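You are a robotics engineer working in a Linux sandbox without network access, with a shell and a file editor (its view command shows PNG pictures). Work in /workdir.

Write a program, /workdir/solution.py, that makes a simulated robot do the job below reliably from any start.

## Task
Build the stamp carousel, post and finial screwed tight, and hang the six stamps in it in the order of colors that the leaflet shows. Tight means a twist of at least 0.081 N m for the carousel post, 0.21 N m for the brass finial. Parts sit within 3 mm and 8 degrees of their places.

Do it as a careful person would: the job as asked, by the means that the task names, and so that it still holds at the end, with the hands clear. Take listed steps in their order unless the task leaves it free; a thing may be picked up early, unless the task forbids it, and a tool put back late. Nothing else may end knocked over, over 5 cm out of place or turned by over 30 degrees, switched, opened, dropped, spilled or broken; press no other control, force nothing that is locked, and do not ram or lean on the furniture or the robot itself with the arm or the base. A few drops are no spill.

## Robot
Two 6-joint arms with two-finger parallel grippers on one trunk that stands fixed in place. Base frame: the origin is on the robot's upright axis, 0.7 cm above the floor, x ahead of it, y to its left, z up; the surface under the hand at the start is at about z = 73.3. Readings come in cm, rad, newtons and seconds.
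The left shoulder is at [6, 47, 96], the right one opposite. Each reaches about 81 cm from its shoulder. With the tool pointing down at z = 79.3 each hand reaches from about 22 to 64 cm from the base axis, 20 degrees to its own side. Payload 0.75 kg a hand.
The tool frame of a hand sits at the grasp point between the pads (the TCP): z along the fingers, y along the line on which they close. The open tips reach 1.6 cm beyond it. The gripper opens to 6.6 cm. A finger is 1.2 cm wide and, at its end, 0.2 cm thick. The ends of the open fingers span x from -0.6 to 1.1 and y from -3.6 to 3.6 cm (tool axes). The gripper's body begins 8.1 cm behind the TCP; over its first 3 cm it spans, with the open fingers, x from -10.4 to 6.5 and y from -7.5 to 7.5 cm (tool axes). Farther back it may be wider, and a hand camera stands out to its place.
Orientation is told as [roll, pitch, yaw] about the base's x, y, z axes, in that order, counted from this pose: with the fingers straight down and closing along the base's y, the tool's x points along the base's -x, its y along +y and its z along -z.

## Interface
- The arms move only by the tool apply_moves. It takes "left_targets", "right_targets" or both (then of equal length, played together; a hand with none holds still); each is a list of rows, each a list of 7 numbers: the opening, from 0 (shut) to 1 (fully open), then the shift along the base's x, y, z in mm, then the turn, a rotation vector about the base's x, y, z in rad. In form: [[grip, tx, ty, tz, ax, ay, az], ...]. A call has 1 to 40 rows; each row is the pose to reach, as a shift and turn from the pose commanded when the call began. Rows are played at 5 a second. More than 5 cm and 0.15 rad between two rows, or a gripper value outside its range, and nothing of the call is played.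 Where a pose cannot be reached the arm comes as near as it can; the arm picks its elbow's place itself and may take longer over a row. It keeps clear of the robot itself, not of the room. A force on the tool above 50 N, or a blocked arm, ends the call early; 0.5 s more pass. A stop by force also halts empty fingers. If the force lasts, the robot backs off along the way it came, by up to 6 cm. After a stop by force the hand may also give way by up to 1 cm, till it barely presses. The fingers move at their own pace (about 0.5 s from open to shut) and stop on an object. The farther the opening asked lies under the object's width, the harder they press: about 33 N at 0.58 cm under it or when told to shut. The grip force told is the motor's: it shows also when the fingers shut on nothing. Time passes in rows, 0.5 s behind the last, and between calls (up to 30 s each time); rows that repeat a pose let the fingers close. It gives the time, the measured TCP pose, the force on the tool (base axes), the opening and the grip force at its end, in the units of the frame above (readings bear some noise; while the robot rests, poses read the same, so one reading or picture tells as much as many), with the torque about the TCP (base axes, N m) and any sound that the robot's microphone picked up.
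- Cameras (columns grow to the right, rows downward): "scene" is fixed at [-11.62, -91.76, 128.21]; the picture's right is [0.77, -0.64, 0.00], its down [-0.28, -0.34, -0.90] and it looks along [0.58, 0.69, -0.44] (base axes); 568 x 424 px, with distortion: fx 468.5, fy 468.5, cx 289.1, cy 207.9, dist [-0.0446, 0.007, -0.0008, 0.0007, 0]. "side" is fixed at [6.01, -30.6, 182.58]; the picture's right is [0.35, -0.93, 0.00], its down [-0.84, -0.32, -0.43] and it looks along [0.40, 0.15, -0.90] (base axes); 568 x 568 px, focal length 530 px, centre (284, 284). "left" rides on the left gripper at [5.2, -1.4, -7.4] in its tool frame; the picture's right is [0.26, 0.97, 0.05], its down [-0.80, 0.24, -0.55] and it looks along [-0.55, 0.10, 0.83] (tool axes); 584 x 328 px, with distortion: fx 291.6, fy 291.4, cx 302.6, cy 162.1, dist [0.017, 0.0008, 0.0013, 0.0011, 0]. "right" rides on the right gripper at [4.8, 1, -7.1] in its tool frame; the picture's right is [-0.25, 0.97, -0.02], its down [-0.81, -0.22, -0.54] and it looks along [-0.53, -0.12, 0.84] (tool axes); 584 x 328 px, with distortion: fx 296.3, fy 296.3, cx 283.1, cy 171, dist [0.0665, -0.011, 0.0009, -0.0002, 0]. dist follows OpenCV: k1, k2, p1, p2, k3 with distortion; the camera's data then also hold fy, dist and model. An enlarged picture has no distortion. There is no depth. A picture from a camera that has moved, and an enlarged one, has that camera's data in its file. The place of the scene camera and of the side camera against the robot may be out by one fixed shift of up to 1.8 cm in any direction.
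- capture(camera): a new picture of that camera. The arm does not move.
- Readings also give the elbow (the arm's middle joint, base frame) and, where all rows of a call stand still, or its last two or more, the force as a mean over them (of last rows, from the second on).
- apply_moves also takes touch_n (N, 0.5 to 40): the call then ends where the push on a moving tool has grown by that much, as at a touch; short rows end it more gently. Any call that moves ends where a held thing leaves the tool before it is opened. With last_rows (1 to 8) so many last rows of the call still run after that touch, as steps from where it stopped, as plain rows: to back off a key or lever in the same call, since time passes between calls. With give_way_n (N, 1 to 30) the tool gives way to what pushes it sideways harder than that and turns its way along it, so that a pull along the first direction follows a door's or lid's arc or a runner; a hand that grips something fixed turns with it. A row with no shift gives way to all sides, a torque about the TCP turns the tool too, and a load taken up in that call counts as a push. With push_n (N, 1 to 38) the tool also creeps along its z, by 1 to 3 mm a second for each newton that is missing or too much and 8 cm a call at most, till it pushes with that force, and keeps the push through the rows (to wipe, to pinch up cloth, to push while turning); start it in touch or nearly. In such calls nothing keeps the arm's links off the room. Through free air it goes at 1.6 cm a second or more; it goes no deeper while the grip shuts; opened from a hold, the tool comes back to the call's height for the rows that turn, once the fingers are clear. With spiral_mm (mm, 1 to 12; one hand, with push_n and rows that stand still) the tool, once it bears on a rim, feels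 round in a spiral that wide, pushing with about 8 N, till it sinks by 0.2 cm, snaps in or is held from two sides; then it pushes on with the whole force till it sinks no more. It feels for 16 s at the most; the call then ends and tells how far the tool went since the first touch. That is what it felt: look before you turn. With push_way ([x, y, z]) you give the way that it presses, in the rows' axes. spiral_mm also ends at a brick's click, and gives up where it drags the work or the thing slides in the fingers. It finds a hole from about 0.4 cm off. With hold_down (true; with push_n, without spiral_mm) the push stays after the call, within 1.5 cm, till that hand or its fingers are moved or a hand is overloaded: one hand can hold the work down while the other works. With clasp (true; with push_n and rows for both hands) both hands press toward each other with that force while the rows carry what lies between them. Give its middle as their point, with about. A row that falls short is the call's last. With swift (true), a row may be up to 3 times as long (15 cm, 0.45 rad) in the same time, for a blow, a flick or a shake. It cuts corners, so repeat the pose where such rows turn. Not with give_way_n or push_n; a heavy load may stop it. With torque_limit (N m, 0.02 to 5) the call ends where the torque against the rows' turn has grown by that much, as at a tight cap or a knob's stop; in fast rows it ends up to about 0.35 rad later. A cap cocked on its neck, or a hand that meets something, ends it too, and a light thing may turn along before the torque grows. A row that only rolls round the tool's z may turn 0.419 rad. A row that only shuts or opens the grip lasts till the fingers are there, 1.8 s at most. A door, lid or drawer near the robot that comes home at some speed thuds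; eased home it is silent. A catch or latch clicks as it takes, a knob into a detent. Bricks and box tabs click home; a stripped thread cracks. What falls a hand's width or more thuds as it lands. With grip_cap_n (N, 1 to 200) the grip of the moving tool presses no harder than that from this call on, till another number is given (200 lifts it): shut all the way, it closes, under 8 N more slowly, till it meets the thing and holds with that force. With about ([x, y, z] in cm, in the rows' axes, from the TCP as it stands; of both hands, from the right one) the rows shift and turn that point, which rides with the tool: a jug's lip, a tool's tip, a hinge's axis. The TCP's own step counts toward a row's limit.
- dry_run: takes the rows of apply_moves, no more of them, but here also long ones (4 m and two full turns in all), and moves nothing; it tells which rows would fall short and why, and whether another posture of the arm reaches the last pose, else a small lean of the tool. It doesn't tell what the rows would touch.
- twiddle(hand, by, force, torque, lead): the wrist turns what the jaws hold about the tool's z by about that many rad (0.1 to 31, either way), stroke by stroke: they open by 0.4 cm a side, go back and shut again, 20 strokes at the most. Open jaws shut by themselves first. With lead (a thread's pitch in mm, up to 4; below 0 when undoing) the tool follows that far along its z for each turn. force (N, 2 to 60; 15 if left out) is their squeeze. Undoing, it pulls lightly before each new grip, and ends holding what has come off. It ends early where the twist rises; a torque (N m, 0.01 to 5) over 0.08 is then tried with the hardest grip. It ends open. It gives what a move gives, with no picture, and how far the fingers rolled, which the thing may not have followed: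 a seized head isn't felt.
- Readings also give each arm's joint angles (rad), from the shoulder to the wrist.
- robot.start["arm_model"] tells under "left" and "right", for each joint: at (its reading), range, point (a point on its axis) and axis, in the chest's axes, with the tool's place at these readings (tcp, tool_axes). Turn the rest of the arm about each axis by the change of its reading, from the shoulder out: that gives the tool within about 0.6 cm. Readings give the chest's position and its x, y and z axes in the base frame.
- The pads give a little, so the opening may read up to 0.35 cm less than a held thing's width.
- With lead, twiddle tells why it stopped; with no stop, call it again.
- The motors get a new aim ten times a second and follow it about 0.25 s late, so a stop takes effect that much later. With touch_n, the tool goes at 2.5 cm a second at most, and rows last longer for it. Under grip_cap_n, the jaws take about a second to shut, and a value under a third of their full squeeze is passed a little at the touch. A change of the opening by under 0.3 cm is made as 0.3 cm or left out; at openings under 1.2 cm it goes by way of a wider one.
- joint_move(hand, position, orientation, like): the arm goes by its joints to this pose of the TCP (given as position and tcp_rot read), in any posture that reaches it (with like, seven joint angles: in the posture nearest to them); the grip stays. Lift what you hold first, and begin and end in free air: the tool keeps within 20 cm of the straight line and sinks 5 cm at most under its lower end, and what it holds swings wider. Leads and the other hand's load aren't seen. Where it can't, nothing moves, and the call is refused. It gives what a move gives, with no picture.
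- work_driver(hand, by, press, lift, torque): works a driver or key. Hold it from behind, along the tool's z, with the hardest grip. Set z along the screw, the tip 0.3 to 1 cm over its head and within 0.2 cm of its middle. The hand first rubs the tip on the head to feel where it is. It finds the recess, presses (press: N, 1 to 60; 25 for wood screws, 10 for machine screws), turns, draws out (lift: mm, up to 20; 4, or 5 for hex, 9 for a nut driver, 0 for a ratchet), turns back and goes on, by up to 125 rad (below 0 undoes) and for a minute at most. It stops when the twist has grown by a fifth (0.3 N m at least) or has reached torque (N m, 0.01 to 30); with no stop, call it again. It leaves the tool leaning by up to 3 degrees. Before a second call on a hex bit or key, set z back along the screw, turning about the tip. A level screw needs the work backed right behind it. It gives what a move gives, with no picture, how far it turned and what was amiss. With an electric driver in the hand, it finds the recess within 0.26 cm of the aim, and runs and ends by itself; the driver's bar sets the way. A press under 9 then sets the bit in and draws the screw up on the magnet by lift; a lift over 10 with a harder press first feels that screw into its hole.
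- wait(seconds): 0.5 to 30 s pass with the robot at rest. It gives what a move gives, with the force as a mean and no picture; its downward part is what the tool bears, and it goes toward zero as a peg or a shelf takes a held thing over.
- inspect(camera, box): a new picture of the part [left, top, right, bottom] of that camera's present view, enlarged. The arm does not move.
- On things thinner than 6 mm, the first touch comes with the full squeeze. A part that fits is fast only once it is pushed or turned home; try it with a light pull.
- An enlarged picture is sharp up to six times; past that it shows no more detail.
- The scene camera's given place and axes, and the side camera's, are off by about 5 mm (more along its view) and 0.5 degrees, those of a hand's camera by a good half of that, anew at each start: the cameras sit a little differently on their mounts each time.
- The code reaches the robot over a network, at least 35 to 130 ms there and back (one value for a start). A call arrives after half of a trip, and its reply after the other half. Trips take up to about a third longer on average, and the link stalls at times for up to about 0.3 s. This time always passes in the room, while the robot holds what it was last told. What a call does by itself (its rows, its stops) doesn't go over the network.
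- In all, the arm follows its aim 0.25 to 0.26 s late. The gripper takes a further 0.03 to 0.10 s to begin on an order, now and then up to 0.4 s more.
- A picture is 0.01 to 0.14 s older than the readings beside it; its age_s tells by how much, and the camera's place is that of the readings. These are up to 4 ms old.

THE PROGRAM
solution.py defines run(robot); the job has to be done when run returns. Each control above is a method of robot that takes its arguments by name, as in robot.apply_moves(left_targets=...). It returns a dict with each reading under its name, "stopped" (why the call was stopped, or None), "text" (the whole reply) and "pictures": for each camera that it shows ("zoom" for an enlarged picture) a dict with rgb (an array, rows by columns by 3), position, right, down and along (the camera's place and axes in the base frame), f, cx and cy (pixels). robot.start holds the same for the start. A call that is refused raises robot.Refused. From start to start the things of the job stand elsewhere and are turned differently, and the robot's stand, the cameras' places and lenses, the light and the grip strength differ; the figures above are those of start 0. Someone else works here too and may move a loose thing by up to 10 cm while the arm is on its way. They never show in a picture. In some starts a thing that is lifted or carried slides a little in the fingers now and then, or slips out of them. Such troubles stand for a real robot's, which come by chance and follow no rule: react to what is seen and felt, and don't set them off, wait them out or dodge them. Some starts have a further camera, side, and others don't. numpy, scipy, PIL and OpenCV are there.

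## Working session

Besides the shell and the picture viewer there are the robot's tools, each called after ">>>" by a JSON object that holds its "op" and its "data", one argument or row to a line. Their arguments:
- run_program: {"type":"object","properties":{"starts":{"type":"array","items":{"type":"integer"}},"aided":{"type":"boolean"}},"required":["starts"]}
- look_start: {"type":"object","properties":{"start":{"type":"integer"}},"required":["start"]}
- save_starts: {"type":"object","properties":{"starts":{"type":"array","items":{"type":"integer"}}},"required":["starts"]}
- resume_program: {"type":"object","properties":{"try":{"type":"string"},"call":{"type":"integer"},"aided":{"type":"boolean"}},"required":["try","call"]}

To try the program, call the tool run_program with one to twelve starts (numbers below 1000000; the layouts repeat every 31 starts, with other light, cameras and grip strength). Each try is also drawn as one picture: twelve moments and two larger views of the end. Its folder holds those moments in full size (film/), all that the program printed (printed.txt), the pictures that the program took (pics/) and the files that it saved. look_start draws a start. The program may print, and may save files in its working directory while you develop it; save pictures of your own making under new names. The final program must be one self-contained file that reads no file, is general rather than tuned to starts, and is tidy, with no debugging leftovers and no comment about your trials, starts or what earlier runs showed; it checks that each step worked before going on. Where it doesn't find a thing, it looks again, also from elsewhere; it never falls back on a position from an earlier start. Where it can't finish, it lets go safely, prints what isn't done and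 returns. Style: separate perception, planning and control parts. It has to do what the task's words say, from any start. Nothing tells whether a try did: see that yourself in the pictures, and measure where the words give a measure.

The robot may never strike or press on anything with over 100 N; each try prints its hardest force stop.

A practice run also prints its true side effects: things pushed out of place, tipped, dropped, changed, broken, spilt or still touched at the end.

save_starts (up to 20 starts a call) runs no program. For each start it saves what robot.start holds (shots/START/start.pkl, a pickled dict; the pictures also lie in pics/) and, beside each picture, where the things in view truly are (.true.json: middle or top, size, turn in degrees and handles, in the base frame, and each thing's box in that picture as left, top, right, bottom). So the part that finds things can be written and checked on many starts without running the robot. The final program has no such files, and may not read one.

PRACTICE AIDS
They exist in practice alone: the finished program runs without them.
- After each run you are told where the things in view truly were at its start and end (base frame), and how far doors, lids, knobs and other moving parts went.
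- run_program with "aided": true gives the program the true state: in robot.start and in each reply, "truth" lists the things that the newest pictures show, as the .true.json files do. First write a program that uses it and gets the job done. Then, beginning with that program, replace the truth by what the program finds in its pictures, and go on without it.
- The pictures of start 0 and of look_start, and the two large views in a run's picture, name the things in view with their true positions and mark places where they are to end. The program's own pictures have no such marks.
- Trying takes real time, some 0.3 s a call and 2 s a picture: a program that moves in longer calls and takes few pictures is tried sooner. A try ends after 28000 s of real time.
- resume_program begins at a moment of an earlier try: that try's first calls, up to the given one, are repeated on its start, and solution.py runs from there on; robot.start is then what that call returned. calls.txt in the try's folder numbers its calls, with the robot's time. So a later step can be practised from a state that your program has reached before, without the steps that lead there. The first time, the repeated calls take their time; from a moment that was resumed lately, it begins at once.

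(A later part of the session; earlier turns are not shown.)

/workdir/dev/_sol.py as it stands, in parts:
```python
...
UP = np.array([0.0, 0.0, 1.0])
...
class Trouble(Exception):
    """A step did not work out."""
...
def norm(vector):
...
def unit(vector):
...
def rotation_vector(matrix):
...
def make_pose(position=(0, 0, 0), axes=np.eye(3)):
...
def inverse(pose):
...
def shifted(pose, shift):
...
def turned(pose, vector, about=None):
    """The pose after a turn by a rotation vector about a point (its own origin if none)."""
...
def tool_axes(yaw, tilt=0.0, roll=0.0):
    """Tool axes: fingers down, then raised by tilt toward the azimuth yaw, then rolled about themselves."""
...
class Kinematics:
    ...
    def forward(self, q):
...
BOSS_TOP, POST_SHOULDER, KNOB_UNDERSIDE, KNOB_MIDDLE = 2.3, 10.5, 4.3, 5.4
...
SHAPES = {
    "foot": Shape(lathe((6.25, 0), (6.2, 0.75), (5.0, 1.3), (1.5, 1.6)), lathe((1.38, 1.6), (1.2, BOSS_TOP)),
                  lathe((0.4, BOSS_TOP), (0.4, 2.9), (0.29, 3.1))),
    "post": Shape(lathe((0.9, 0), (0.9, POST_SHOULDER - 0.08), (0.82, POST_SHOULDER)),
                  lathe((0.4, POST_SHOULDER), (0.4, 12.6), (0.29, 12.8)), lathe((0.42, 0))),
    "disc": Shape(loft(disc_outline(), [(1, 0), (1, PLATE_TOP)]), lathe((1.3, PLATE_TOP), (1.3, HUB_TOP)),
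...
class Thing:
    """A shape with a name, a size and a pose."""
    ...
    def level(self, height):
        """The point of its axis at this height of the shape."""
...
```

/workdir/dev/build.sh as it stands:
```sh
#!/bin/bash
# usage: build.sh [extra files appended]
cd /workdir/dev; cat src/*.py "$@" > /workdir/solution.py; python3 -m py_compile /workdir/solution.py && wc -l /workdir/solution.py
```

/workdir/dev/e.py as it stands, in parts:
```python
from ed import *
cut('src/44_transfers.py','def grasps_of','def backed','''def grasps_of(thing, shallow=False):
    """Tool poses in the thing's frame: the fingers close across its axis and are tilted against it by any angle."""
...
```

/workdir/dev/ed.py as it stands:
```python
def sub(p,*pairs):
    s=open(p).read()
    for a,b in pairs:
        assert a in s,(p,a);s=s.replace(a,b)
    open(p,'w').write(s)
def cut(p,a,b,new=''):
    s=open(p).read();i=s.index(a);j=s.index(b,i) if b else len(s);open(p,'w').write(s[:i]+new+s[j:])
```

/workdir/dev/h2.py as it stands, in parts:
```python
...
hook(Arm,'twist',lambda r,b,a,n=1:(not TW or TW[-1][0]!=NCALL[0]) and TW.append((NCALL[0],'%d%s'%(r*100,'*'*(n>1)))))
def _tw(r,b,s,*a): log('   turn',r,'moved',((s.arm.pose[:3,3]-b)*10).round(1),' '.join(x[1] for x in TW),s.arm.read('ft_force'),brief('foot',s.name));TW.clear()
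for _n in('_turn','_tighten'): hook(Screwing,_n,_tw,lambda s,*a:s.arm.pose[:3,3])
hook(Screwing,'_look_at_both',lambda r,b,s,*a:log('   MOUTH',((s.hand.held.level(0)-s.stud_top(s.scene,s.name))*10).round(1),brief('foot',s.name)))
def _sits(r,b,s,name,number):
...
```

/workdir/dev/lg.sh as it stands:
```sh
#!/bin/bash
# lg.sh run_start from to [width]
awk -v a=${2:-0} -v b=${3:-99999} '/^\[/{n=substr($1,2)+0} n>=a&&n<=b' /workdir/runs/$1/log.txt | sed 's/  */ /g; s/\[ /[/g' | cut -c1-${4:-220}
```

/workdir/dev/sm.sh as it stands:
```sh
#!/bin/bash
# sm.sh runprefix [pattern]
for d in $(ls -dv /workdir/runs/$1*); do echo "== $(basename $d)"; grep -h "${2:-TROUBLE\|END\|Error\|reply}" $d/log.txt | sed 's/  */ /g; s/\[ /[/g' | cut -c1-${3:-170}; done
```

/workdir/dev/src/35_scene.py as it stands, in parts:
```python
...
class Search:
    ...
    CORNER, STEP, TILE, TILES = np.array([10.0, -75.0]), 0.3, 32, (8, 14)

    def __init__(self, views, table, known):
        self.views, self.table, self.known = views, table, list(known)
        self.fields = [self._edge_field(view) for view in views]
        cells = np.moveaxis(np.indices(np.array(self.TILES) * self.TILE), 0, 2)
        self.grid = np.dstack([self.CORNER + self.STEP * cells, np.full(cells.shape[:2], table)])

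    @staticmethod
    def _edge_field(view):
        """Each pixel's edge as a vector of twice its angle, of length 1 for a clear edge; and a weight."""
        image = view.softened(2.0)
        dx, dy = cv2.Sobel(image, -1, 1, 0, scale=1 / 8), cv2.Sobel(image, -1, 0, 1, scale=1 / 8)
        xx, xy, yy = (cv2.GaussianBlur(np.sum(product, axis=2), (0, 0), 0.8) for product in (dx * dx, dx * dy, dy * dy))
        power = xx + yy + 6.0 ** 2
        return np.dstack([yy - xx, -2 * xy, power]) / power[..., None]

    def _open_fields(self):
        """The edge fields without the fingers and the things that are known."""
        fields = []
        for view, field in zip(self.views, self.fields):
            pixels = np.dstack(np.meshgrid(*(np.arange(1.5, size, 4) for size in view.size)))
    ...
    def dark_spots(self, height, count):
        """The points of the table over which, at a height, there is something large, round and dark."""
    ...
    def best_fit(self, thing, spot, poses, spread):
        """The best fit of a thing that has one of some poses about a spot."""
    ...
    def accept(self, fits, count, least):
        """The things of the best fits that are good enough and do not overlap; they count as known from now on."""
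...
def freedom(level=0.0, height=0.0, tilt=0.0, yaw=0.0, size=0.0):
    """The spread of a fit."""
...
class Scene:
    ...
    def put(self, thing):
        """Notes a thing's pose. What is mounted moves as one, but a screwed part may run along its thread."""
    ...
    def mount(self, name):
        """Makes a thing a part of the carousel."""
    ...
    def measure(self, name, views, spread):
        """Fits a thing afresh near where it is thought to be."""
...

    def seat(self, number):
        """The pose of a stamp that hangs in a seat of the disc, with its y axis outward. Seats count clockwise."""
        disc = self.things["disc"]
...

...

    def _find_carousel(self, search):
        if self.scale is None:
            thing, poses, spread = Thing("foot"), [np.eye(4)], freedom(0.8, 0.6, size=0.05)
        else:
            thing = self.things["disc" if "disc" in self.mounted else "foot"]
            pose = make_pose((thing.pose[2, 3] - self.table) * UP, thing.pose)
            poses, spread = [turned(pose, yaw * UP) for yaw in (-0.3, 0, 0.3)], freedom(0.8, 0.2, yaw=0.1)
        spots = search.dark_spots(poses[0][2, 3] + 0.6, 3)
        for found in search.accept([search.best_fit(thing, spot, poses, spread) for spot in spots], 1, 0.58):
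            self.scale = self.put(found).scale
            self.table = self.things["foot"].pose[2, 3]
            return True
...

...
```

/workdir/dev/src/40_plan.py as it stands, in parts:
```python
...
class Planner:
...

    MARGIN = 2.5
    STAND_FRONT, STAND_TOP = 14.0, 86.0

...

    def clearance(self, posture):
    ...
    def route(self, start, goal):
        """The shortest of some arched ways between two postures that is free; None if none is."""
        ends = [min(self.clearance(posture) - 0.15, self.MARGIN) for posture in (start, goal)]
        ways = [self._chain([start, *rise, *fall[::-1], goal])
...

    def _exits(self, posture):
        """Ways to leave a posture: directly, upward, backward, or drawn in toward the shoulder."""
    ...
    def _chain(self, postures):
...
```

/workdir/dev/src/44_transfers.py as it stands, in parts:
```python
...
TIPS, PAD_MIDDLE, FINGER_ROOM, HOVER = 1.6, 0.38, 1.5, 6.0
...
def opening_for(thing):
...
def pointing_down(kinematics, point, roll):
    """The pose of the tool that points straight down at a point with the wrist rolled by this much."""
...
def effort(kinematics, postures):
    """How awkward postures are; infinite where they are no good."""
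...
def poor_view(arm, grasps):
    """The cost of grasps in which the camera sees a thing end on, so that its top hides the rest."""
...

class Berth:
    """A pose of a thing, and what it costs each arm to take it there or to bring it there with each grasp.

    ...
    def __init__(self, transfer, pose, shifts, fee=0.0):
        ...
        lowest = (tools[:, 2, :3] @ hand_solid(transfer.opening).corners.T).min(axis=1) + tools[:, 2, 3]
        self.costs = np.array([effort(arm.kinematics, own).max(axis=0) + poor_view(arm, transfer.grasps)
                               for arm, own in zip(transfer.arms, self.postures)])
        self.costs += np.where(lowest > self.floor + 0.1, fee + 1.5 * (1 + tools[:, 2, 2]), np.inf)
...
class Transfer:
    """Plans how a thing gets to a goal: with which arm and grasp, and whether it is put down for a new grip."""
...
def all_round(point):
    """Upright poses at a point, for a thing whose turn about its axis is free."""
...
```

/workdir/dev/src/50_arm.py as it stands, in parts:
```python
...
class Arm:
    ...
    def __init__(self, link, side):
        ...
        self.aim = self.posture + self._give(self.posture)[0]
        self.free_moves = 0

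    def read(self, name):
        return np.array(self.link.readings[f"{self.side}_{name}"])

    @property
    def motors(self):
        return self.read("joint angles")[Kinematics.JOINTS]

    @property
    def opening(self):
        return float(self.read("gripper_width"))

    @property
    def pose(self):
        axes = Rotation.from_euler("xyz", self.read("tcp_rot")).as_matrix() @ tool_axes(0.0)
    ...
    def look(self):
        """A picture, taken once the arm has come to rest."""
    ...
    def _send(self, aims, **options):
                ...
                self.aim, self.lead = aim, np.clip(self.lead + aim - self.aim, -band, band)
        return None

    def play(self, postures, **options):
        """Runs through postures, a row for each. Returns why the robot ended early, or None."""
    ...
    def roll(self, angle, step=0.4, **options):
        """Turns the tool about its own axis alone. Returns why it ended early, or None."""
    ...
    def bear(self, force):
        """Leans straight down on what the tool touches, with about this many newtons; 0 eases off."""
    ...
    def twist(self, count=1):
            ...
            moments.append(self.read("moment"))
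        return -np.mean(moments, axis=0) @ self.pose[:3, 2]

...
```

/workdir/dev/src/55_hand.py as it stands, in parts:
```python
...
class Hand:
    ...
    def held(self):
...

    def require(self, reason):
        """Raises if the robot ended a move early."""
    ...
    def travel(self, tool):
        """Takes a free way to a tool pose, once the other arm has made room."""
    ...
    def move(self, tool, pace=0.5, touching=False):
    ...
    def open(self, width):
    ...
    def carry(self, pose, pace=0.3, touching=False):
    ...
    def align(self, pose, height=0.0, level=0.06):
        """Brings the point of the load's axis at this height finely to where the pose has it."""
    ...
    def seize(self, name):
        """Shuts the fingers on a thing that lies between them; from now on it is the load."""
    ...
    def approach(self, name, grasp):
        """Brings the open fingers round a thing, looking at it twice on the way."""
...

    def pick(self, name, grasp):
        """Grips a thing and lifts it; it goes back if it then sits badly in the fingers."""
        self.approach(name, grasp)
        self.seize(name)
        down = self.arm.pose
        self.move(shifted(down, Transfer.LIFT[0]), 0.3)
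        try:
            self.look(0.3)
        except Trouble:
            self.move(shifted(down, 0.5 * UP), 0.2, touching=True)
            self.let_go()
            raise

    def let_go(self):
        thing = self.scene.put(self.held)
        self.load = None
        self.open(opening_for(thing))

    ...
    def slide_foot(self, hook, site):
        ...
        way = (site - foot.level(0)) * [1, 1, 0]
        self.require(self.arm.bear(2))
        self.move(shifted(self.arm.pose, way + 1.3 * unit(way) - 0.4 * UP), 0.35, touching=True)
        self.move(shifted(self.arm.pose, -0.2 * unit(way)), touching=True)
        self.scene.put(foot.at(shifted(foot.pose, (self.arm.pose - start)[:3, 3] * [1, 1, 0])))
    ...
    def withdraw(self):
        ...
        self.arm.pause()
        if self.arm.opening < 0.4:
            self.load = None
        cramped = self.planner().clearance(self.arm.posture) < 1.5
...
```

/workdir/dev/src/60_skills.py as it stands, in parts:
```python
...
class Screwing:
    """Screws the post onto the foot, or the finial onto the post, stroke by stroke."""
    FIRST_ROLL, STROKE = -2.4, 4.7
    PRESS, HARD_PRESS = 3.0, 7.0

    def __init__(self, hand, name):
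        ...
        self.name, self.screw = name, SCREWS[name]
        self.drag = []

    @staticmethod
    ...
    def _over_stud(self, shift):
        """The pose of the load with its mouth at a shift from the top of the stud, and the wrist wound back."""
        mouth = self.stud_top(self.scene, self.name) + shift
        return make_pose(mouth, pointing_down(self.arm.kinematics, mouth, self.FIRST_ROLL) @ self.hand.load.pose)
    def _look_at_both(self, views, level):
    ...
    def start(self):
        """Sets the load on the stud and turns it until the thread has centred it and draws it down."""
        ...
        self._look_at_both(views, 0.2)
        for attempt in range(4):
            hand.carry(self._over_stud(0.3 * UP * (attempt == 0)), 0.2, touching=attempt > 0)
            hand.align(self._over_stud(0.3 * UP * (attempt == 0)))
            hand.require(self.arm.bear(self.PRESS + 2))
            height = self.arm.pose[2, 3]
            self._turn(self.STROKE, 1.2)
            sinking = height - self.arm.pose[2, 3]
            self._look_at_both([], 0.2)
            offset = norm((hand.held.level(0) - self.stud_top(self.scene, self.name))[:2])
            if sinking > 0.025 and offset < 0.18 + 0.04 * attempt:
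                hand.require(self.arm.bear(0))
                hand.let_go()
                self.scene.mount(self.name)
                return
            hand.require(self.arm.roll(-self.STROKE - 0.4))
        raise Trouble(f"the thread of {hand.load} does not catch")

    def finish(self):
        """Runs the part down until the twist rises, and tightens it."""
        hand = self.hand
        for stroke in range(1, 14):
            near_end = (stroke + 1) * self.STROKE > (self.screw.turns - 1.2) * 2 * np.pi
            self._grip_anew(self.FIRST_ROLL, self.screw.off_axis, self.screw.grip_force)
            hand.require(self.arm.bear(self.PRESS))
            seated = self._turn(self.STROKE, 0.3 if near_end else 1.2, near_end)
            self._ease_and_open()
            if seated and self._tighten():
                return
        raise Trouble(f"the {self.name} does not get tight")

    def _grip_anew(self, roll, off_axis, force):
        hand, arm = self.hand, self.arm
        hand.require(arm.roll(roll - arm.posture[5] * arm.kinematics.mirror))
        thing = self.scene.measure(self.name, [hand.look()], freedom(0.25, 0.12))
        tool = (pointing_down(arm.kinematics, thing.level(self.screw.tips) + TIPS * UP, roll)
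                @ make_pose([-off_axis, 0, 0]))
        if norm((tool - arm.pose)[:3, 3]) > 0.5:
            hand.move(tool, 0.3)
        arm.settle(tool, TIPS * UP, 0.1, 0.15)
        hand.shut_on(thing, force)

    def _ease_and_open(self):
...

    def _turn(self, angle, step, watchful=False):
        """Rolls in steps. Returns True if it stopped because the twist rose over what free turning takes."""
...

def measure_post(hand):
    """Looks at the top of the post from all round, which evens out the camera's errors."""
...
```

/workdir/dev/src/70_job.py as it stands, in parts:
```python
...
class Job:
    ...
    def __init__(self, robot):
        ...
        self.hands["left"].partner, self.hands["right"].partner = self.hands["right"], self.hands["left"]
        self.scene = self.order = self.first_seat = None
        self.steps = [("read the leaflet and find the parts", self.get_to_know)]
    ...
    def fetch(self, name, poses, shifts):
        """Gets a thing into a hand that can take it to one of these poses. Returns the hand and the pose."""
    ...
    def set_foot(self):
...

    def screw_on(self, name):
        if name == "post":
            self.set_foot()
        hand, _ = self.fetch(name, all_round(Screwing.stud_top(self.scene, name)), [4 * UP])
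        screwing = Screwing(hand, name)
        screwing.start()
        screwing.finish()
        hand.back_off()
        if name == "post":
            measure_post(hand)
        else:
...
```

```bash
cd /workdir/dev && cat > e1.py <<'EOF'
from ed import *
p='src/40_plan.py'
sub(p,("""    MARGIN = 2.5
    STAND_FRONT, STAND_TOP = 14.0, 86.0""","""    MARGIN, LEAST_MARGIN = 2.5, 0.8
    STAND_FRONT, STAND_TOP = 16.0, 94.0"""))
cut(p,"        ends = [min(self.clearance","        return None\n\n    def _exits",'''        first, last = (self.clearance(posture) - 0.2 for posture in (start, goal))
        ways = [self._chain([start, *rise, *fall[::-1], goal])
                for rise in self._exits(start) for fall in self._exits(goal)]
        for margin, way in itertools.product((self.MARGIN, self.LEAST_MARGIN), sorted(ways, key=len)):
            tools = self.kinematics.forward(way)[:, :3, 3]
            needed = np.minimum(first + 0.25 * np.maximum(0, norm(tools - tools[0]) - 3),
                                last + 0.25 * np.maximum(0, norm(tools - tools[-1]) - 3))
            order = np.argsort(np.arange(len(way)) % 7, kind="stable")
            if all(self.clearance(way[k]) >= min(needed[k], margin) for k in order):
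                return way[1:]
''')
p='src/50_arm.py'
sub(p,('''    @property
    def pose(self):
        axes = Rotation.from_euler("xyz", self.read("tcp_rot")).as_matrix() @ tool_axes(0.0)
        true, read = self.kinematics.forward(np.array([self.motors + self.errors.joints, self.motors]))
        return true @ inverse(read) @ make_pose(self.read("position"), axes)
''','''    @property
    def pose_as_read(self):
        axes = Rotation.from_euler("xyz", self.read("tcp_rot")).as_matrix() @ tool_axes(0.0)
        return make_pose(self.read("position"), axes)

    @property
    def pose(self):
        true, read = self.kinematics.forward(np.array([self.motors + self.errors.joints, self.motors]))
        return true @ inverse(read) @ self.pose_as_read
'''),("return -np.mean(moments, axis=0) @ self.pose[:3, 2]","return -np.mean(moments, axis=0) @ self.pose_as_read[:3, 2]"),
("""        self.free_moves = 0

    def read""","""        self.free_moves = 0
        self.failed_grasps = []

    def read"""))
p='src/44_transfers.py'
sub(p,('''class Berth:''','''def bad_record(arm, tools):
    """The cost of tool poses like those in which a grasp has failed."""
    return sum(3.0 * (norm((tools - failed)[:, :3, 3]) < 3) * (norm(rotation_vector(inverse(failed) @ tools)) < 0.5)
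               for failed in arm.failed_grasps)


class Berth:'''),
('''effort(arm.kinematics, own).max(axis=0) + poor_view(arm, transfer.grasps)
                               for arm, own in''','''effort(arm.kinematics, own).max(axis=0) + poor_view(arm, transfer.grasps)
                               + bad_record(arm, tools) for arm, own in'''))
p='src/55_hand.py'
cut(p,"    def pick(self","    def let_go",'''    def pick(self, name, grasp):
        """Grips a thing and lifts it; it goes back if it then sits badly in the fingers."""
        self.arm.failed_grasps.append(self.scene.things[name].pose @ grasp)
        self.approach(name, grasp)
        self.seize(name)
        down = self.arm.pose
        self.move(shifted(down, Transfer.LIFT[0]), 0.3)
        try:
            self.look(0.3)
        except Trouble:
            if not self.empty:
                self.move(shifted(down, 0.5 * UP), 0.2, touching=True)
                self.let_go()
            raise
        self.arm.failed_grasps.pop()

''')
sub(p,('''    def require(self''','''    @property
    def empty(self):
        return self.arm.opening < 0.4

    def require(self'''),('''        if self.arm.opening < 0.4:
            self.load = None''','''        if self.empty:
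            self.load = None'''))
p='src/60_skills.py'
sub(p,("    PRESS, HARD_PRESS = 3.0, 7.0","    PRESS, HARD_PRESSES = 3.0, (7.0, 12.0, 18.0, 18.0)"),
("        self.drag = []\n","        self.drag, self.angle = [], 0.0\n"))
cut(p,"        for attempt in range(4):\n            hand.carry(self._over_stud(0.3","    def _grip_anew",'''        for attempt in range(4):
            hand.carry(self._over_stud(0.3 * UP * (attempt == 0)), 0.2, touching=attempt > 0)
            hand.align(self._over_stud(0.3 * UP * (attempt == 0)))
            hand.require(self.arm.bear(self.PRESS + 2))
            if self._catches(0.18 + 0.04 * attempt):
                hand.require(self.arm.bear(0))
                hand.let_go()
                self.scene.mount(self.name)
                return
            hand.require(self.arm.roll(-self.STROKE - 0.4))
            self.angle = 0.0
        raise Trouble(f"the thread of {hand.load} does not catch")

    def _catches(self, play):
        height = self.arm.pose[2, 3]
        self._turn(1.2)
        sinking = height - self.arm.pose[2, 3]
        try:
            self._look_at_both([], 0.2)
        except Trouble:
            return False
        return sinking > 0.025 and norm((self.hand.held.level(0) - self.scene.stud_top(self.name))[:2]) < play

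    def finish(self):
        """Runs the part down until the twist rises, and tightens it."""
        hand, presses = self.hand, list(self.HARD_PRESSES)
        while presses:
            turns_left = self.screw.turns - (self.angle + self.STROKE) / (2 * np.pi)
            self._grip_anew(self.FIRST_ROLL, self.screw.off_axis, self.screw.grip_force)
            hand.require(self.arm.bear(self.PRESS))
            seated = self._turn(0.3, watchful=True) if turns_left < 1.2 else self._turn(1.2)
            self._ease_and_open()
            if seated or turns_left < -0.5:
                twist = self._tighten(presses[0])
                if twist > self.screw.tight + (self.RESERVE if len(presses) > 2 else 0.02):
                    return
                if twist > self.RISE or turns_left < -3:
                    presses.pop(0)
        raise Trouble(f"the {self.name} does not get tight")

    def return_to_work(self):
        """Brings the open fingers over the part, whose thread has caught before."""
        thing = self.scene.things[self.name]
        self.hand.open(opening_for(thing))
        self.hand.travel(pointing_down(self.arm.kinematics, thing.level(thing.shape.height) + 4 * UP, self.FIRST_ROLL))
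        self.scene.measure(self.name, [self.hand.look()], freedom(0.5, 0.3))

''')
cut(p,"    def _turn(self","def measure_post",'''    def _turn(self, step, watchful=False):
        """Rolls for a stroke. Returns True if it stopped because the twist rose over what free turning takes."""
        count = int(np.ceil(self.STROKE / step))
        for _ in range(count):
            self.hand.require(self.arm.roll(self.STROKE / count))
            self.angle += self.STROKE / count
            if watchful and self._twist(1) > self.RISE - 0.01 and self._twist(4) > self.RISE:
                return True
            self.drag.append(self.arm.twist())
        return False

    def _twist(self, readings):
        return self.arm.twist(readings) - np.median(self.drag)

    def _tighten(self, press):
        """Twists with the hardest grip, leaning on the part so that the foot stays. Returns the twist reached."""
        self._grip_anew(0.0, PAD_MIDDLE, 200)
        self.hand.require(self.arm.bear(press))
        wanted, twists = self.screw.tight + self.RESERVE, []
        while len(twists) < 25 and max(twists, default=0) <= wanted:
            self.hand.require(self.arm.roll(0.02))
            twists.append(self._twist(4 if self._twist(1) > wanted - 0.02 else 1))
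        self._ease_and_open()
        return twists[-1] if twists[-1] > wanted else np.mean(twists[-10:])


''')
sub(p,("    PRESS, HARD_PRESSES = 3.0, (7.0, 12.0, 18.0, 18.0)\n","""    PRESS, HARD_PRESSES = 3.0, (7.0, 12.0, 18.0, 18.0)
    RISE, RESERVE = 0.06, 0.075     # N m: the twist that shows that a part is down, and what is added to be sure
"""),('''    @staticmethod
    def stud_top(scene, name):
        if name == "post":
            return scene.things["foot"].level(SHAPES["foot"].height)
        return scene.things["disc"].level(SHAPES["post"].height - POST_SHOULDER)

''',''),("self.stud_top(self.scene, self.name)","self.scene.stud_top(self.name)"))
p='src/35_scene.py'
sub(p,('''    def seat(self, number):''','''    def stud_top(self, name):
        """The top of the thread that the post or the finial goes on."""
        if name == "post":
            return self.things["foot"].level(SHAPES["foot"].height)
        return self.things["disc"].level(SHAPES["post"].height - POST_SHOULDER)

    def seat(self, number):'''))
cut(p,"    def _find_carousel","            self.scale = self.put(found)",'''    def _find_carousel(self, search):
        thing, poses, spread, spots = Thing("foot"), [np.eye(4)], freedom(0.8, 0.6, size=0.05), []
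        if self.scale:
            thing = self.things["disc" if "disc" in self.mounted else "foot"]
            spots = [np.r_[thing.pose[:2, 3], self.table]]
            poses = [turned(shifted(thing.pose, -spots[0]), yaw * UP) for yaw in (-0.3, 0, 0.3)]
            spread = freedom(0.8, 0.2, yaw=0.1)
        spots += search.dark_spots(poses[0][2, 3] + 0.6, 3)
        fits = [search.best_fit(thing, spot, poses, spread) for spot in spots]
        for found in search.accept(fits, 1, 0.58 if thing.kind == "foot" else 0.3):
''')
p='src/70_job.py'
cut(p,"    def screw_on","        screwing.finish()",'''    def screw_on(self, name):
        if name in self.scene.mounted:
            self.screwing.return_to_work()
        else:
            if name == "post":
                self.set_foot()
            self.screwing = Screwing(self.fetch(name, all_round(self.scene.stud_top(name)), [4 * UP])[0], name)
            self.screwing.start()
        hand = self.screwing.hand
''')
sub(p,("        screwing.finish()","        self.screwing.finish()"),("self.scene = self.order = self.first_seat = None","self.scene = self.order = self.first_seat = self.screwing = None"))
p='src/55_hand.py'
sub(p,('''        self.require(self.arm.bear(2))
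        self.move(shifted(self.arm.pose, way + 1.3 * unit(way) - 0.4 * UP), 0.35, touching=True)
''','''        self.move(shifted(start, -1.4 * UP), 0.15, touching=True)
        self.move(shifted(start, way + 1.3 * unit(way) - 1.4 * UP), 0.35, touching=True)
'''))
sub('h2.py',("s.stud_top(s.scene,s.name)","s.scene.stud_top(s.name)"))
EOF
python3 e1.py && ./build.sh h_log.py h2.py && grep -n "def pick" -A16 src/55_hand.py | head -30; grep -n "hand.pick(colour" -B6 -A6 src/70_job.py
```

```text
2308 /workdir/solution.py
119:    def pick(self, name, grasp):
120-        """Grips a thing and lifts it; it goes back if it then sits badly in the fingers."""
121-        self.arm.failed_grasps.append(self.scene.things[name].pose @ grasp)
122-        self.approach(name, grasp)
123-        self.seize(name)
124-        down = self.arm.pose
125-        self.move(shifted(down, Transfer.LIFT[0]), 0.3)
126-        try:
127-            self.look(0.3)
128-        except Trouble:
129-            if not self.empty:
130-                self.move(shifted(down, 0.5 * UP), 0.2, touching=True)
131-                self.let_go()
132-            raise
133-        self.arm.failed_grasps.pop()
134-
135-    def let_go(self):
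139-        number = self.first_seat + self.order.index(colour)
140-        seat = scene.seat(number)
141-        if colour in scene.mounted:
142-            stamp = scene.things[colour]
143-            hop = Transfer(scene, self.arms, stamp).best_grasp(Hanging.way_out(seat))
144-            hand = self.hands[hop.side]
145:            hand.pick(colour, hop.grasp)
146-        else:
147-            hand, goal = self.fetch(colour, [seat, turned(seat, np.pi * UP)], Hanging.way_out(seat))
148-            Hanging(hand, number).lead_in(goal)
149-        Hanging(hand, number).let_down()
150-
151-
```

```bash
cd /workdir/dev && cat > e1.py <<'EOF'
from ed import *
p='src/70_job.py'
sub(p,("""            hand.pick(colour, hop.grasp)
        else:""","""            hand.approach(colour, hop.grasp)
            hand.seize(colour)
            hand.move(shifted(hand.arm.pose, 0.5 * UP), 0.1, touching=True)
        else:"""))
EOF
python3 e1.py && ./build.sh h_log.py h2.py
```

```text
2310 /workdir/solution.py
```

>>> {"op": "run_program", "data": {
  "starts": [0,1,2,3,4,6],
  "aided": true
}}

```text
start 0: the program ran to its end; ended at 317 s after 203 calls; force stops 0; side effects: sc post is still touched; picture: runs/027_start0/film.png
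truly, at the start (base frame, cm): carousel foot middle [41.5, -10.5, 74.8], turned -56.0 degrees; stamp holder disc middle [53.7, -54.1, 74.7], turned -151.0 degrees; red office stamp middle [44.6, 0.2, 74.4], turned 147.0 degrees; yellow office stamp middle [51.4, 17.4, 74.4], turned 93.0 degrees; green office stamp middle [54.3, 22.9, 76.6], turned -153.0 degrees; blue office stamp middle [53.2, 29.7, 76.6], turned 101.0 degrees; white office stamp middle [41.7, 15.1, 77.2], turned 178.0 degrees; black office stamp middle [31.6, 7.0, 77.2], turned 109.0 degrees; carousel post middle [37.3, -43.5, 80.2], turned -133.0 degrees; brass finial middle [28.4, -44.3, 74.2], turned 45.0 degrees; stamp board middle [36.3, 14.6, 73.6], turned -79.0 degrees; carousel leaflet middle [65.5, -14.5, 86.5], turned -87.0 degrees; carousel board middle [46.8, -51.5, 74.0], turned -94.0 degrees
truly, at the end (base frame, cm): carousel foot middle [30.7, -8.8, 74.8], turned -58.0 degrees; stamp holder disc middle [53.7, -54.1, 74.7], turned -151.0 degrees; red office stamp middle [44.6, 0.2, 74.4], turned 147.0 degrees; yellow office stamp middle [51.4, 17.4, 74.4], turned 93.0 degrees; green office stamp middle [54.3, 22.9, 76.6], turned -153.0 degrees; blue office stamp middle [53.2, 29.7, 76.6], turned 101.0 degrees; white office stamp middle [41.7, 15.1, 77.2], turned 178.0 degrees; black office stamp middle [31.6, 7.0, 77.2], turned 109.0 degrees; carousel post middle [30.7, -8.8, 82.1], turned 66.0 degrees; brass finial middle [28.4, -44.3, 74.2], turned 45.0 degrees; stamp board middle [36.3, 14.6, 73.6], turned -79.0 degrees; carousel leaflet middle [65.5, -14.5, 86.5], turned -87.0 degrees
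ERR

start 1: the program ran to its end; ended at 547 s after 336 calls; force stops 0; side effects: sc post is still touched; picture: runs/027_start1/film.png
truly, at the start (base frame, cm): carousel foot middle [45.9, -0.9, 75.8], turned 128.0 degrees; stamp holder disc middle [62.9, -37.3, 75.7], turned 1.0 degrees; red office stamp middle [50.8, 31.6, 78.3], turned -109.0 degrees; yellow office stamp middle [42.1, 30.3, 78.3], turned 105.0 degrees; green office stamp middle [29.2, 38.0, 77.7], turned 162.0 degrees; blue office stamp middle [45.8, 37.7, 78.3], turned -136.0 degrees; white office stamp middle [32.3, 20.9, 77.7], turned -140.0 degrees; black office stamp middle [51.4, 18.7, 77.7], turned -131.0 degrees; carousel post middle [41.4, -24.6, 81.4], turned 139.0 degrees; brass finial middle [38.1, -25.3, 75.8], turned 16.0 degrees; stamp board middle [48.1, 31.7, 74.5], turned -84.0 degrees; carousel board middle [51.5, -32.7, 75.0], turned -86.0 degrees; carousel leaflet middle [73.9, 6.6, 87.5], turned -84.0 degrees
truly, at the end (base frame, cm): carousel foot middle [39.6, -5.3, 75.8], turned 122.0 degrees; stamp holder disc middle [62.9, -37.3, 75.7], turned 1.0 degrees; red office stamp middle [50.8, 31.6, 78.3], turned -109.0 degrees; yellow office stamp middle [42.1, 30.3, 78.3], turned 105.0 degrees; green office stamp middle [29.2, 38.0, 77.7], turned 162.0 degrees; blue office stamp middle [45.8, 37.7, 78.3], turned -136.0 degrees; white office stamp middle [32.3, 20.9, 77.7], turned -140.0 degrees; black office stamp middle [51.4, 18.7, 77.7], turned -131.0 degrees; carousel post middle [39.6, -5.3, 83.5], turned -92.0 degrees; brass finial middle [38.1, -25.3, 75.8], turned 16.0 degrees; carousel board middle [51.5, -32.7, 75.0], turned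 -86.0 degrees; carousel leaflet middle [73.9, 6.6, 87.5], turned -84.0 degrees; stamp board middle [48.1, 31.7, 74.5], turned -84.0 degrees
Trouble: the foot is not where it was seen.
Trouble: the post is not in the fingers.
ERR

start 2: the program ran to its end; ended at 330 s after 204 calls; force stops 0; side effects: sc post is still touched; picture: runs/027_start2/film.png
truly, at the start (base frame, cm): carousel foot middle [45.2, -9.0, 75.2], turned -59.0 degrees; stamp holder disc middle [54.8, -46.7, 75.1], turned 25.0 degrees; red office stamp middle [59.3, 23.6, 77.6], turned -28.0 degrees; yellow office stamp middle [35.7, 15.8, 74.9], turned -101.0 degrees; green office stamp middle [54.4, 24.8, 77.6], turned 67.0 degrees; blue office stamp middle [55.8, 11.0, 77.6], turned -28.0 degrees; white office stamp middle [52.3, 34.8, 77.0], turned 143.0 degrees; black office stamp middle [33.0, 13.6, 77.0], turned 13.0 degrees; carousel post middle [36.5, -37.3, 80.4], turned 108.0 degrees; brass finial middle [58.8, -34.8, 74.7], turned -19.0 degrees; stamp board middle [50.1, 18.0, 74.0], turned -88.0 degrees
truly, at the end (base frame, cm): carousel foot middle [38.1, -6.8, 75.2], turned -64.0 degrees; stamp holder disc middle [54.8, -46.7, 75.1], turned 25.0 degrees; red office stamp middle [59.3, 23.6, 77.6], turned -28.0 degrees; yellow office stamp middle [35.7, 15.8, 74.9], turned -101.0 degrees; green office stamp middle [54.4, 24.8, 77.6], turned 67.0 degrees; blue office stamp middle [55.8, 11.0, 77.6], turned -28.0 degrees; white office stamp middle [52.3, 34.8, 77.0], turned 143.0 degrees; black office stamp middle [33.0, 13.6, 77.0], turned 13.0 degrees; carousel post middle [38.1, -6.8, 82.4], turned -67.0 degrees; brass finial middle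 [58.8, -34.8, 74.7], turned -19.0 degrees; stamp board middle [50.1, 18.0, 74.0], turned -88.0 degrees; carousel leaflet middle [74.6, -11.6, 87.0], turned -88.0 degrees; carousel board middle [42.5, -44.1, 74.5], turned -83.0 degrees
ERR

start 3: the program ran to its end; ended at 365 s after 224 calls; force stops 0; side effects: sc post is still touched; picture: runs/027_start3/film.png
truly, at the start (base frame, cm): carousel foot middle [45.2, -14.6, 76.0], turned 91.0 degrees; stamp holder disc middle [49.4, -38.9, 75.9], turned 87.0 degrees; red office stamp middle [30.3, 7.6, 77.9], turned 56.0 degrees; yellow office stamp middle [56.4, 9.7, 77.9], turned 8.0 degrees; green office stamp middle [36.7, 21.9, 78.5], turned 84.0 degrees; blue office stamp middle [35.5, 27.9, 78.5], turned 104.0 degrees; white office stamp middle [38.6, 34.5, 78.5], turned 36.0 degrees; black office stamp middle [55.7, 26.2, 77.9], turned -58.0 degrees; carousel post middle [34.7, -34.2, 81.6], turned -174.0 degrees; brass finial middle [32.8, -27.6, 76.1], turned -54.0 degrees; stamp board middle [40.8, 25.0, 74.7], turned -87.0 degrees; carousel board middle [42.2, -41.5, 75.2], turned -96.0 degrees
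truly, at the end (base frame, cm): carousel foot middle [33.6, -7.6, 76.0], turned 88.0 degrees; stamp holder disc middle [49.4, -38.9, 75.9], turned 87.0 degrees; red office stamp middle [30.3, 7.6, 77.9], turned 56.0 degrees; yellow office stamp middle [56.4, 9.7, 77.9], turned 8.0 degrees; green office stamp middle [36.7, 21.9, 78.5], turned 84.0 degrees; blue office stamp middle [35.5, 27.9, 78.5], turned 104.0 degrees; white office stamp middle [38.6, 34.5, 78.5], turned 36.0 degrees; black office stamp middle [55.7, 26.2, 77.9], turned -58.0 degrees; carousel post middle [33.6, -7.6, 83.6], turned -13.0 degrees; brass finial middle [32.8, -27.6, 76.1], turned -54.0 degrees; stamp board middle [40.8, 25.0, 74.7], turned -87.0 degrees; carousel board middle [42.2, -41.5, 75.2], turned -96.0 degrees; carousel leaflet middle [71.9, -6.8, 87.7], turned -87.0 degrees
ERR

start 4: the program ran to its end; ended at 346 s after 216 calls; force stops 0; side effects: sc post is still touched; picture: runs/027_start4/film.png
truly, at the start (base frame, cm): carousel foot middle [46.1, -9.4, 76.1], turned 108.0 degrees; stamp holder disc middle [46.1, -43.6, 75.9], turned 42.0 degrees; white office stamp middle [49.8, 17.0, 78.5], turned 34.0 degrees; yellow office stamp middle [30.0, 26.6, 78.5], turned -141.0 degrees; green office stamp middle [42.1, 11.6, 78.5], turned -73.0 degrees; blue office stamp middle [48.5, 26.6, 78.5], turned 177.0 degrees; red office stamp middle [42.7, 19.1, 78.5], turned -30.0 degrees; black office stamp middle [27.9, 19.5, 78.5], turned -1.0 degrees; carousel post middle [32.1, -32.2, 81.5], turned 63.0 degrees; brass finial middle [34.9, -39.9, 76.1], turned -29.0 degrees; stamp board middle [39.4, 22.0, 74.8], turned -50.0 degrees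; carousel leaflet middle [69.4, -7.9, 87.8], turned -89.0 degrees; carousel board middle [38.9, -42.8, 75.3], turned -101.0 degrees
truly, at the end (base frame, cm): carousel foot middle [32.3, -5.6, 76.1], turned 85.0 degrees; stamp holder disc middle [46.1, -43.6, 75.9], turned 42.0 degrees; white office stamp middle [49.8, 17.0, 78.5], turned 34.0 degrees; yellow office stamp middle [30.0, 26.6, 78.5], turned -141.0 degrees; green office stamp middle [42.1, 11.6, 78.5], turned -73.0 degrees; blue office stamp middle [48.5, 26.6, 78.5], turned 177.0 degrees; red office stamp middle [42.7, 19.1, 78.5], turned -30.0 degrees; black office stamp middle [27.9, 19.5, 78.5], turned -1.0 degrees; carousel post middle [32.3, -5.6, 83.5], turned -128.0 degrees; brass finial middle [34.9, -39.9, 76.1], turned -29.0 degrees; stamp board middle [39.4, 22.0, 74.8], turned -50.0 degrees; carousel leaflet middle [69.4, -7.9, 87.8], turned -89.0 degrees; carousel board middle [38.9, -42.8, 75.3], turned -101.0 degrees
ERR

start 6: the program ran to its end; ended at 503 s after 314 calls; force stops 4, the hardest at 50 N; side effects: none; picture: runs/027_start6/film.png
truly, at the start (base frame, cm): carousel foot middle [43.0, -22.3, 75.6], turned -106.0 degrees; stamp holder disc middle [48.7, -43.3, 75.5], turned 154.0 degrees; red office stamp middle [52.5, 23.5, 77.4], turned 122.0 degrees; yellow office stamp middle [31.2, 8.5, 77.4], turned 121.0 degrees; green office stamp middle [49.8, 16.6, 78.0], turned 138.0 degrees; blue office stamp middle [32.1, 20.1, 78.0], turned -164.0 degrees; white office stamp middle [39.7, 2.6, 78.0], turned 111.0 degrees; black office stamp middle [29.9, 29.3, 77.4], turned -36.0 degrees; carousel post middle [37.6, -41.8, 80.9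], turned 67.0 degrees; brass finial middle [43.4, -55.8, 75.7], turned 109.0 degrees; stamp board middle [42.4, 14.9, 74.4], turned -71.0 degrees; carousel board middle [44.3, -50.7, 74.9], turned -83.0 degrees; carousel leaflet middle [72.1, -4.8, 87.4], turned -85.0 degrees
truly, at the end (base frame, cm): carousel foot middle [42.7, -21.2, 75.6], turned -107.0 degrees; stamp holder disc middle [48.7, -43.3, 75.5], turned 154.0 degrees; red office stamp middle [52.5, 23.5, 77.4], turned 122.0 degrees; yellow office stamp middle [31.2, 8.5, 77.4], turned 121.0 degrees; green office stamp middle [49.8, 16.6, 78.0], turned 138.0 degrees; blue office stamp middle [32.1, 20.1, 78.0], turned -164.0 degrees; white office stamp middle [39.7, 2.6, 78.0], turned 111.0 degrees; black office stamp middle [29.9, 29.3, 77.4], turned -36.0 degrees; carousel post middle [37.6, -41.8, 80.9], turned 67.0 degrees; brass finial middle [43.4, -55.8, 75.7], turned 109.0 degrees; carousel board middle [44.3, -50.7, 74.9], turned -83.0 degrees
Trouble: the right arm stopped: stopped in row 9 (right hand): the force on the tool passed its limit at 50 N (the readings are from after the stop); the commanded pose is now the measured one.
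Trouble: the right arm stopped: stopped in row 3 (right hand): the held thing left the tool; the commanded pose is now the measured one.
Trouble: the right arm stopped: stopped in row 9 (right hand): the force on the tool passed its limit at 50 N (the readings are from after the stop); the commanded pose is now the measured one.
Trouble: the right arm stopped: stopped in row 9 (right hand): the force on the tool passed its limit at 50 N (the readings are from after the stop); the commanded pose is now the measured one.
Trouble: the right arm stopped: stopped in row 10 (right hand): the force on the tool passed its limit at 50 N (the readings are from after the stop); the commanded pose is now the measured one.
Stopped: 5 tries went wrong.
left: ['screw the post tight', 'put the disc on', 'screw the finial tight', 'hang the green stamp', 'hang the yellow stamp', 'hang the red stamp', 'hang the black stamp', 'hang the white stamp', 'hang the blue stamp']
```

```bash
cd /workdir/dev && ./sm.sh 027 "TROUBLE\|END\|Error\|heard\|SITS" 130
```

```text
== 027_start0
 r=job.run();log('END',r);print('left:',r)
TypeError: <lambda>() got an unexpected keyword argument 'watchful'
== 027_start1
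[129] TROUBLE the foot is not where it was seen
[204] TROUBLE the post is not in the fingers
 r=job.run();log('END',r);print('left:',r)
TypeError: <lambda>() got an unexpected keyword argument 'watchful'
== 027_start2
 r=job.run();log('END',r);print('left:',r)
TypeError: <lambda>() got an unexpected keyword argument 'watchful'
== 027_start3
 r=job.run();log('END',r);print('left:',r)
TypeError: <lambda>() got an unexpected keyword argument 'watchful'
== 027_start4
 r=job.run();log('END',r);print('left:',r)
TypeError: <lambda>() got an unexpected keyword argument 'watchful'
== 027_start6
[121] TROUBLE the right arm stopped: stopped in row 9 (right hand): the force on the tool passed its limit at 50 N (the readings a
[124] TROUBLE the right arm stopped: stopped in row 3 (right hand): the held thing left the tool; the commanded pose is now the me
[187] TROUBLE the right arm stopped: stopped in row 9 (right hand): the force on the tool passed its limit at 50 N (the readings a
[249] TROUBLE the right arm stopped: stopped in row 9 (right hand): the force on the tool passed its limit at 50 N (the readings a
[309] TROUBLE the right arm stopped: stopped in row 10 (right hand): the force on the tool passed its limit at 50 N (the readings 
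[309] TROUBLE 5 tries went wrong
[314] END ['screw the post tight', 'put the disc on', 'screw the finial tight', 'hang the green stamp', 'hang the yellow stamp', '
```

```bash
cd /workdir/dev && sed -i 's/def _tw(r,b,s,\*a):/def _tw(r,b,s,*a,**k):/; s/hook(Screwing,_n,_tw,lambda s,\*a:/hook(Screwing,_n,_tw,lambda s,*a,**k:/' h2.py && ./lg.sh 027_start6 105 126 220; echo; ./lg.sh 027_start1 108 131 200; ./lg.sh 027_start1 190 208 200
```

```text
[107] go right [0. 0.58 0.8 0. 2.01 0. ] [-1.9 1.2 -2.1]
[110] go right [-0.09 -0.39 2.03 -0. 1.4 0. ] [-0.3 0.2 0.2]
[110] accept 1 foot [0.79 0.47 0.05]
[110] accept 1 disc [0.75 0.35 0.06]
[110] accept 6 stamp [0.6 0.6 0.56 0.54 0.51 0.44 0.37 0.31 0.27]
[110] accept 1 post [0.52 0.23 0.12]
[110] accept 1 finial [0.74 0.31 0.21]
[110] SURVEY missing [] table 74.2 s 0.965997121983948 
 leaflet p[68.07 16.12 87.22] lean[4.72 -57.1 ] yaw5 s1.000 None 
 foot p[43.14 -22.33 74.18] lean[0. 0.] yaw0 s0.966 vsT [1 0 1] Tyaw -106 tilt 0 
 disc p[48.92 -43.32 74.69] lean[0.12 0.56] yaw34 s0.966 vsT [2 0 0] Tyaw 154 tilt 0 
 red p[52.55 23.59 74.16] lean[0. 0.] yaw123 s0.966 vsT [0 1 0] Tyaw 122 tilt 0 
 black p[29.93 29.38 74.04] lean[0. 0.] yaw144 s0.966 vsT [0 1 -1] Tyaw -36 tilt 0 
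 yellow p[31.31 8.51 74.14] lean[0. 0.] yaw120 s0.966 vsT [1 0 0] Tyaw 121 tilt 0 
 blue p[32.15 20.14 74.8 ] lean[0. 0.] yaw14 s0.966 vsT [1 0 0] Tyaw -164 tilt 0 
 white p[39.82 2.65 74.74] lean[0. 0.] yaw111 s0.966 vsT [1 0 0] Tyaw 111 tilt 0 
 green p[49.87 16.7 74.71] lean[0. 0.] yaw139 s0.966 vsT [1 1 -1] Tyaw 138 tilt 0 
 post p[37.8 -41.84 74.73] lean[0. 0.] yaw0 s0.966 vsT [2 0 0] Tyaw 67 tilt 0 
 finial p[43.65 -55.81 74.75] lean[-0. -0.] yaw0 s0.966 vsT [3 0 0] Tyaw 109 tilt 0
[111] STEP screw the post tight cpu 17
[113] go right [0.55 0.48 1.67 -0. 0.99 -1.37] [-0. -1.5 0.2]
[115] fit q0.78 s0.6 foot p[43.13 -22.39 74.3 ] lean[0. 0.] yaw1 s0.966 d [-0.1 -0.6 1.2] vsT [1 -1 2] Tyaw -106 tilt 0
[116] move err [0.5 0.3 1. ] right p[43.78 -23.92 80.7 ] lean[0.16 0.14] F[3.3 0.9 5.9] M[-0.19 0.32 0. ] w1.55 g0
[117] move err [-0.9 -0.5 0.4] right p[43.64 -24. 77.64] lean[0.06 0.05] F[1.5 2.2 5.1] M[-0.24 0.32 0.02] w1.55 g0
[119] fit q0.78 s1.1 foot p[43.15 -22.4 74.29] lean[0. 0.] yaw0 s0.966 d [0.2 -0.2 -0.1] vsT [1 -1 2] Tyaw -106 tilt 0
[119] settle True 0 [-0.9 -0.3 0.4]
[120] move err [1.1 0.4 11.5] right p[43.75 -23.96 77.38] lean[0.4 0.25] F[-5. -4. 22.9] M[-0.25 0.72 0.11] w1.69 g5
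[121] reply apply_moves {} {'stopped': 'stopped in row 9 (right hand): the force on the tool passed its limit at 50 N (the readings are from after the stop); the commanded pose is now the measured one'}
[121] TROUBLE the right arm stopped: stopped in row 9 (right hand): the force on the tool passed its limit at 50 N (the readings are from after the stop); the commanded pose is now the measured one
[124] reply apply_moves {} {'stopped': 'stopped in row 3 (right hand): the held thing left the tool; the commanded pose is now the measured one'}
[124] TROUBLE the right arm stopped: stopped in row 3 (right hand): the held thing left the tool; the commanded pose is now the measured one

[108] go right [0. 0.58 0.8 0. 2.01 0. ] [-1.1 -0.7 -2.5]
[111] go right [-0.09 -0.39 2.03 -0. 1.4 0. ] [0.2 -0.5 1.3]
[111] accept 1 foot [0.81 0.53 0.1 ]
[111] accept 1 disc [0.76 0.34 0.07]
[111] accept 6 stamp [0.64 0.61 0.48 0.48 0.43 0.4 0.28 0.28 0.17]
[111] accept 1 post [0.52 0.31 0.3 ]
[111] accept 1 finial [0.6 0.27 0.18]
[111] SURVEY missing [] table 74.2 s 1.0290166604719977 
 leaflet p[68.97 28.07 86.89] lean[6.6 -56.91] yaw7 s1.000 None 
 foot p[45.68 -0.43 74.23] lean[0. 0.] yaw0 s1.029 vsT [-2 5 0] Tyaw 128 tilt 0 
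 disc p[63.18 -36.56 74.72] lean[-0.15 -0.03] yaw2 s1.029 vsT [3 7 -2] Tyaw 1 tilt 0 
 white p[31.85 21.32 74.13] lean[0. 0.] yaw40 s1.029 vsT [-4 4 -1] Tyaw -140 tilt 0 
 black p[50.91 19.29 74.18] lean[0. 0.] yaw51 s1.029 vsT [-5 6 -1] Tyaw -131 tilt 0 
 blue p[45.22 38.27 74.73] lean[0. 0.] yaw44 s1.029 vsT [-6 6 -1] Tyaw -136 tilt 0 
 green p[28.51 38.32 74.53] lean[0. 0.] yaw-17 s1.029 vsT [-7 3 3] Tyaw 162 tilt 0 
 red p[50.26 32.22 74.72] lean[0. 0.] yaw72 s1.029 vsT [-5 6 -1] Tyaw -109 tilt 0 
 yellow p[41.66 30.85 74.74] lean[0. 0.] yaw105 s1.029 vsT [-4 6 -1] Tyaw 105 tilt 0 
 post p[41.63 -24.24 74.79] lean[0. 0.] yaw0 s1.029 vsT [2 4 0] Tyaw 139 tilt 0 
 finial p[38.18 -24.92 74.83] lean[0. 0.] yaw-0 s1.029 vsT [1 4 1] Tyaw 16 tilt 0
[112] STEP screw the post tight cpu 19
[114] go right [0.87 0.79 1.15 -0.02 0.8 0.04] [-1. -0.2 1.2]
[116] fit q0.72 s0.5 foot p[45.57 -0.55 74.24] lean[0. 0.] yaw-0 s1.029 d [-1.2 -1.3 0.2] vsT [-3 3 0] Tyaw 128 tilt 0
[117] move err [-0.6 0.7 1. ] right p[46.22 0.29 80.74] lean[14.84 16.31] F[-13.7 -16.3 3.2] M[-0.24 0.36 -0.02] w1.66 g0
[118] move err [-0.5 0.8 0.9] right p[46.99 1.15 77.96] lean[14.86 16.29] F[-15.1 -16. 5.3] M[-0.35 0.31 -0.02] w1.66 g0
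[120] fit q0.65 s0.9 foot p[45.59 -0.56 74.24] lean[0. 0.] yaw-1 s1.029 d [0.3 -0.1 -0. ] vsT [-3 3 0] Tyaw 128 tilt 0
[122] settle True 2 [0.3 0.3 0.8]
[123] move err [1.5 2.5 7.4] right p[47.27 1.32 77.29] lean[15.15 16.53] F[-13.3 -13.5 9.5] M[-0.4 0.28 0.05] w1.66 g0
[124] move err [0.8 1.2 -0.8] right p[36.92 -5.57 76.46] lean[14.94 16.13] F[10.4 12.8 -8.7] M[-0.03 0.08 -0.08] w1.66 g0
[125] move err [-1.3 0.2 0.7] right p[36.96 -5.43 76.53] lean[15.01 16.21] F[-9.8 -12.2 3. ] M[0.3 -0.26 0.09] w1.66 g0
[126] move err [-0.6 0.2 -0. ] right p[36.12 -6.27 79.3 ] lean[14.83 16.3 ] F[7.5 9. -8.6] M[0.35 -0.19 -0.03] w1.66 g0
[127] move err [0.8 0.7 -1.2] right p[35.42 -7.05 81.95] lean[15. 16.23] F[9.3 11.9 -8.4] M[0.25 -0.35 0.1 ] w1.66 g0
[129] fit q0.02 s0.5 foot p[35.27 -7.02 74.23] lean[0. 0.] yaw-1 s1.029 d [-1.7 0.5 -0.1] vsT [-83 -44 0] Tyaw 129 tilt 0
[129] fit q0.02 s0.5 foot p[37.25 -6.27 74.56] lean[0. 0.] yaw-1 s1.029 d [18.2 8. 3.2] vsT [-63 -37 4] Tyaw 129 tilt 0
[129] TROUBLE the foot is not where it was seen
[190] move err [-0.2 0.9 -0.3] right p[35.91 -6.76 83.5 ] lean[19.61 14.57] F[8.1 12.1 -7.3] M[0.33 -0.2 0.18] w1.64 g0
[192] fit q0.04 s0.5 foot p[36.13 -6.64 74.24] lean[0. 0.] yaw3 s1.029 d [-0.3 -0.2 -0.4] vsT [-35 -12 0] Tyaw 126 tilt 0
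[192] fit q0.76 s0.5 foot p[39.28 -5.09 74.27] lean[0. 0.] yaw3 s1.029 d [31.3 15.3 0. ] vsT [-3 3 1] Tyaw 126 tilt 0
[192] HOP post right tilt 0 cost 0.6 [39.28 -5.09 77.46] True
[194] go right [0.57 0.3 1.67 -0. 1.17 0.05] [-0.3 -0.3 -0.3]
[196] fit q0.61 s1.0 post p[41.57 -24.24 74.86] lean[0. 0.] yaw1 s1.029 d [-0.6 -0.1 0.5] vsT [2 4 0] Tyaw 139 tilt 0
[197] move err [0.4 -0.6 1.8] right p[41.61 -24.3 88.38] lean[-0.11 0.04] F[2.7 1.5 5.6] M[-0.21 0.39 0.01] w3.33 g0
[198] move err [0.6 -0.1 0.1] right p[41.62 -24.24 85.21] lean[-0.14 0.08] F[3.2 1.8 6.3] M[-0.3 0.29 0.02] w3.33 g0
[200] fit q0.67 s2.0 post p[41.61 -24.24 74.87] lean[0. 0.] yaw1 s1.029 d [0.4 -0. 0.1] vsT [2 4 1] Tyaw 139 tilt 0
[200] settle True 0 [0.1 -0. -0.1]
[201] shut -0.08 right p[41.62 -24.21 85.2 ] lean[-0.04 0.13] F[1.9 1.3 5.7] M[-0.13 0.45 -0.1 ] w1.77 g33
[202] move err [-0.1 -0.2 -2. ] right p[41.61 -24.23 90. ] lean[-0.25 -0.09] F[-0.2 -0.7 -10.7] M[0.26 -0.31 -0.07] w0.73 g33
[204] TROUBLE the post is not in the fingers
[205] move err [8.7 6.3 22.1] right p[42.5 -23.58 87.92] lean[2.9 2. ] F[9.1 4.4 28.7] M[-0.17 0.27 0. ] w0.73 g33
```

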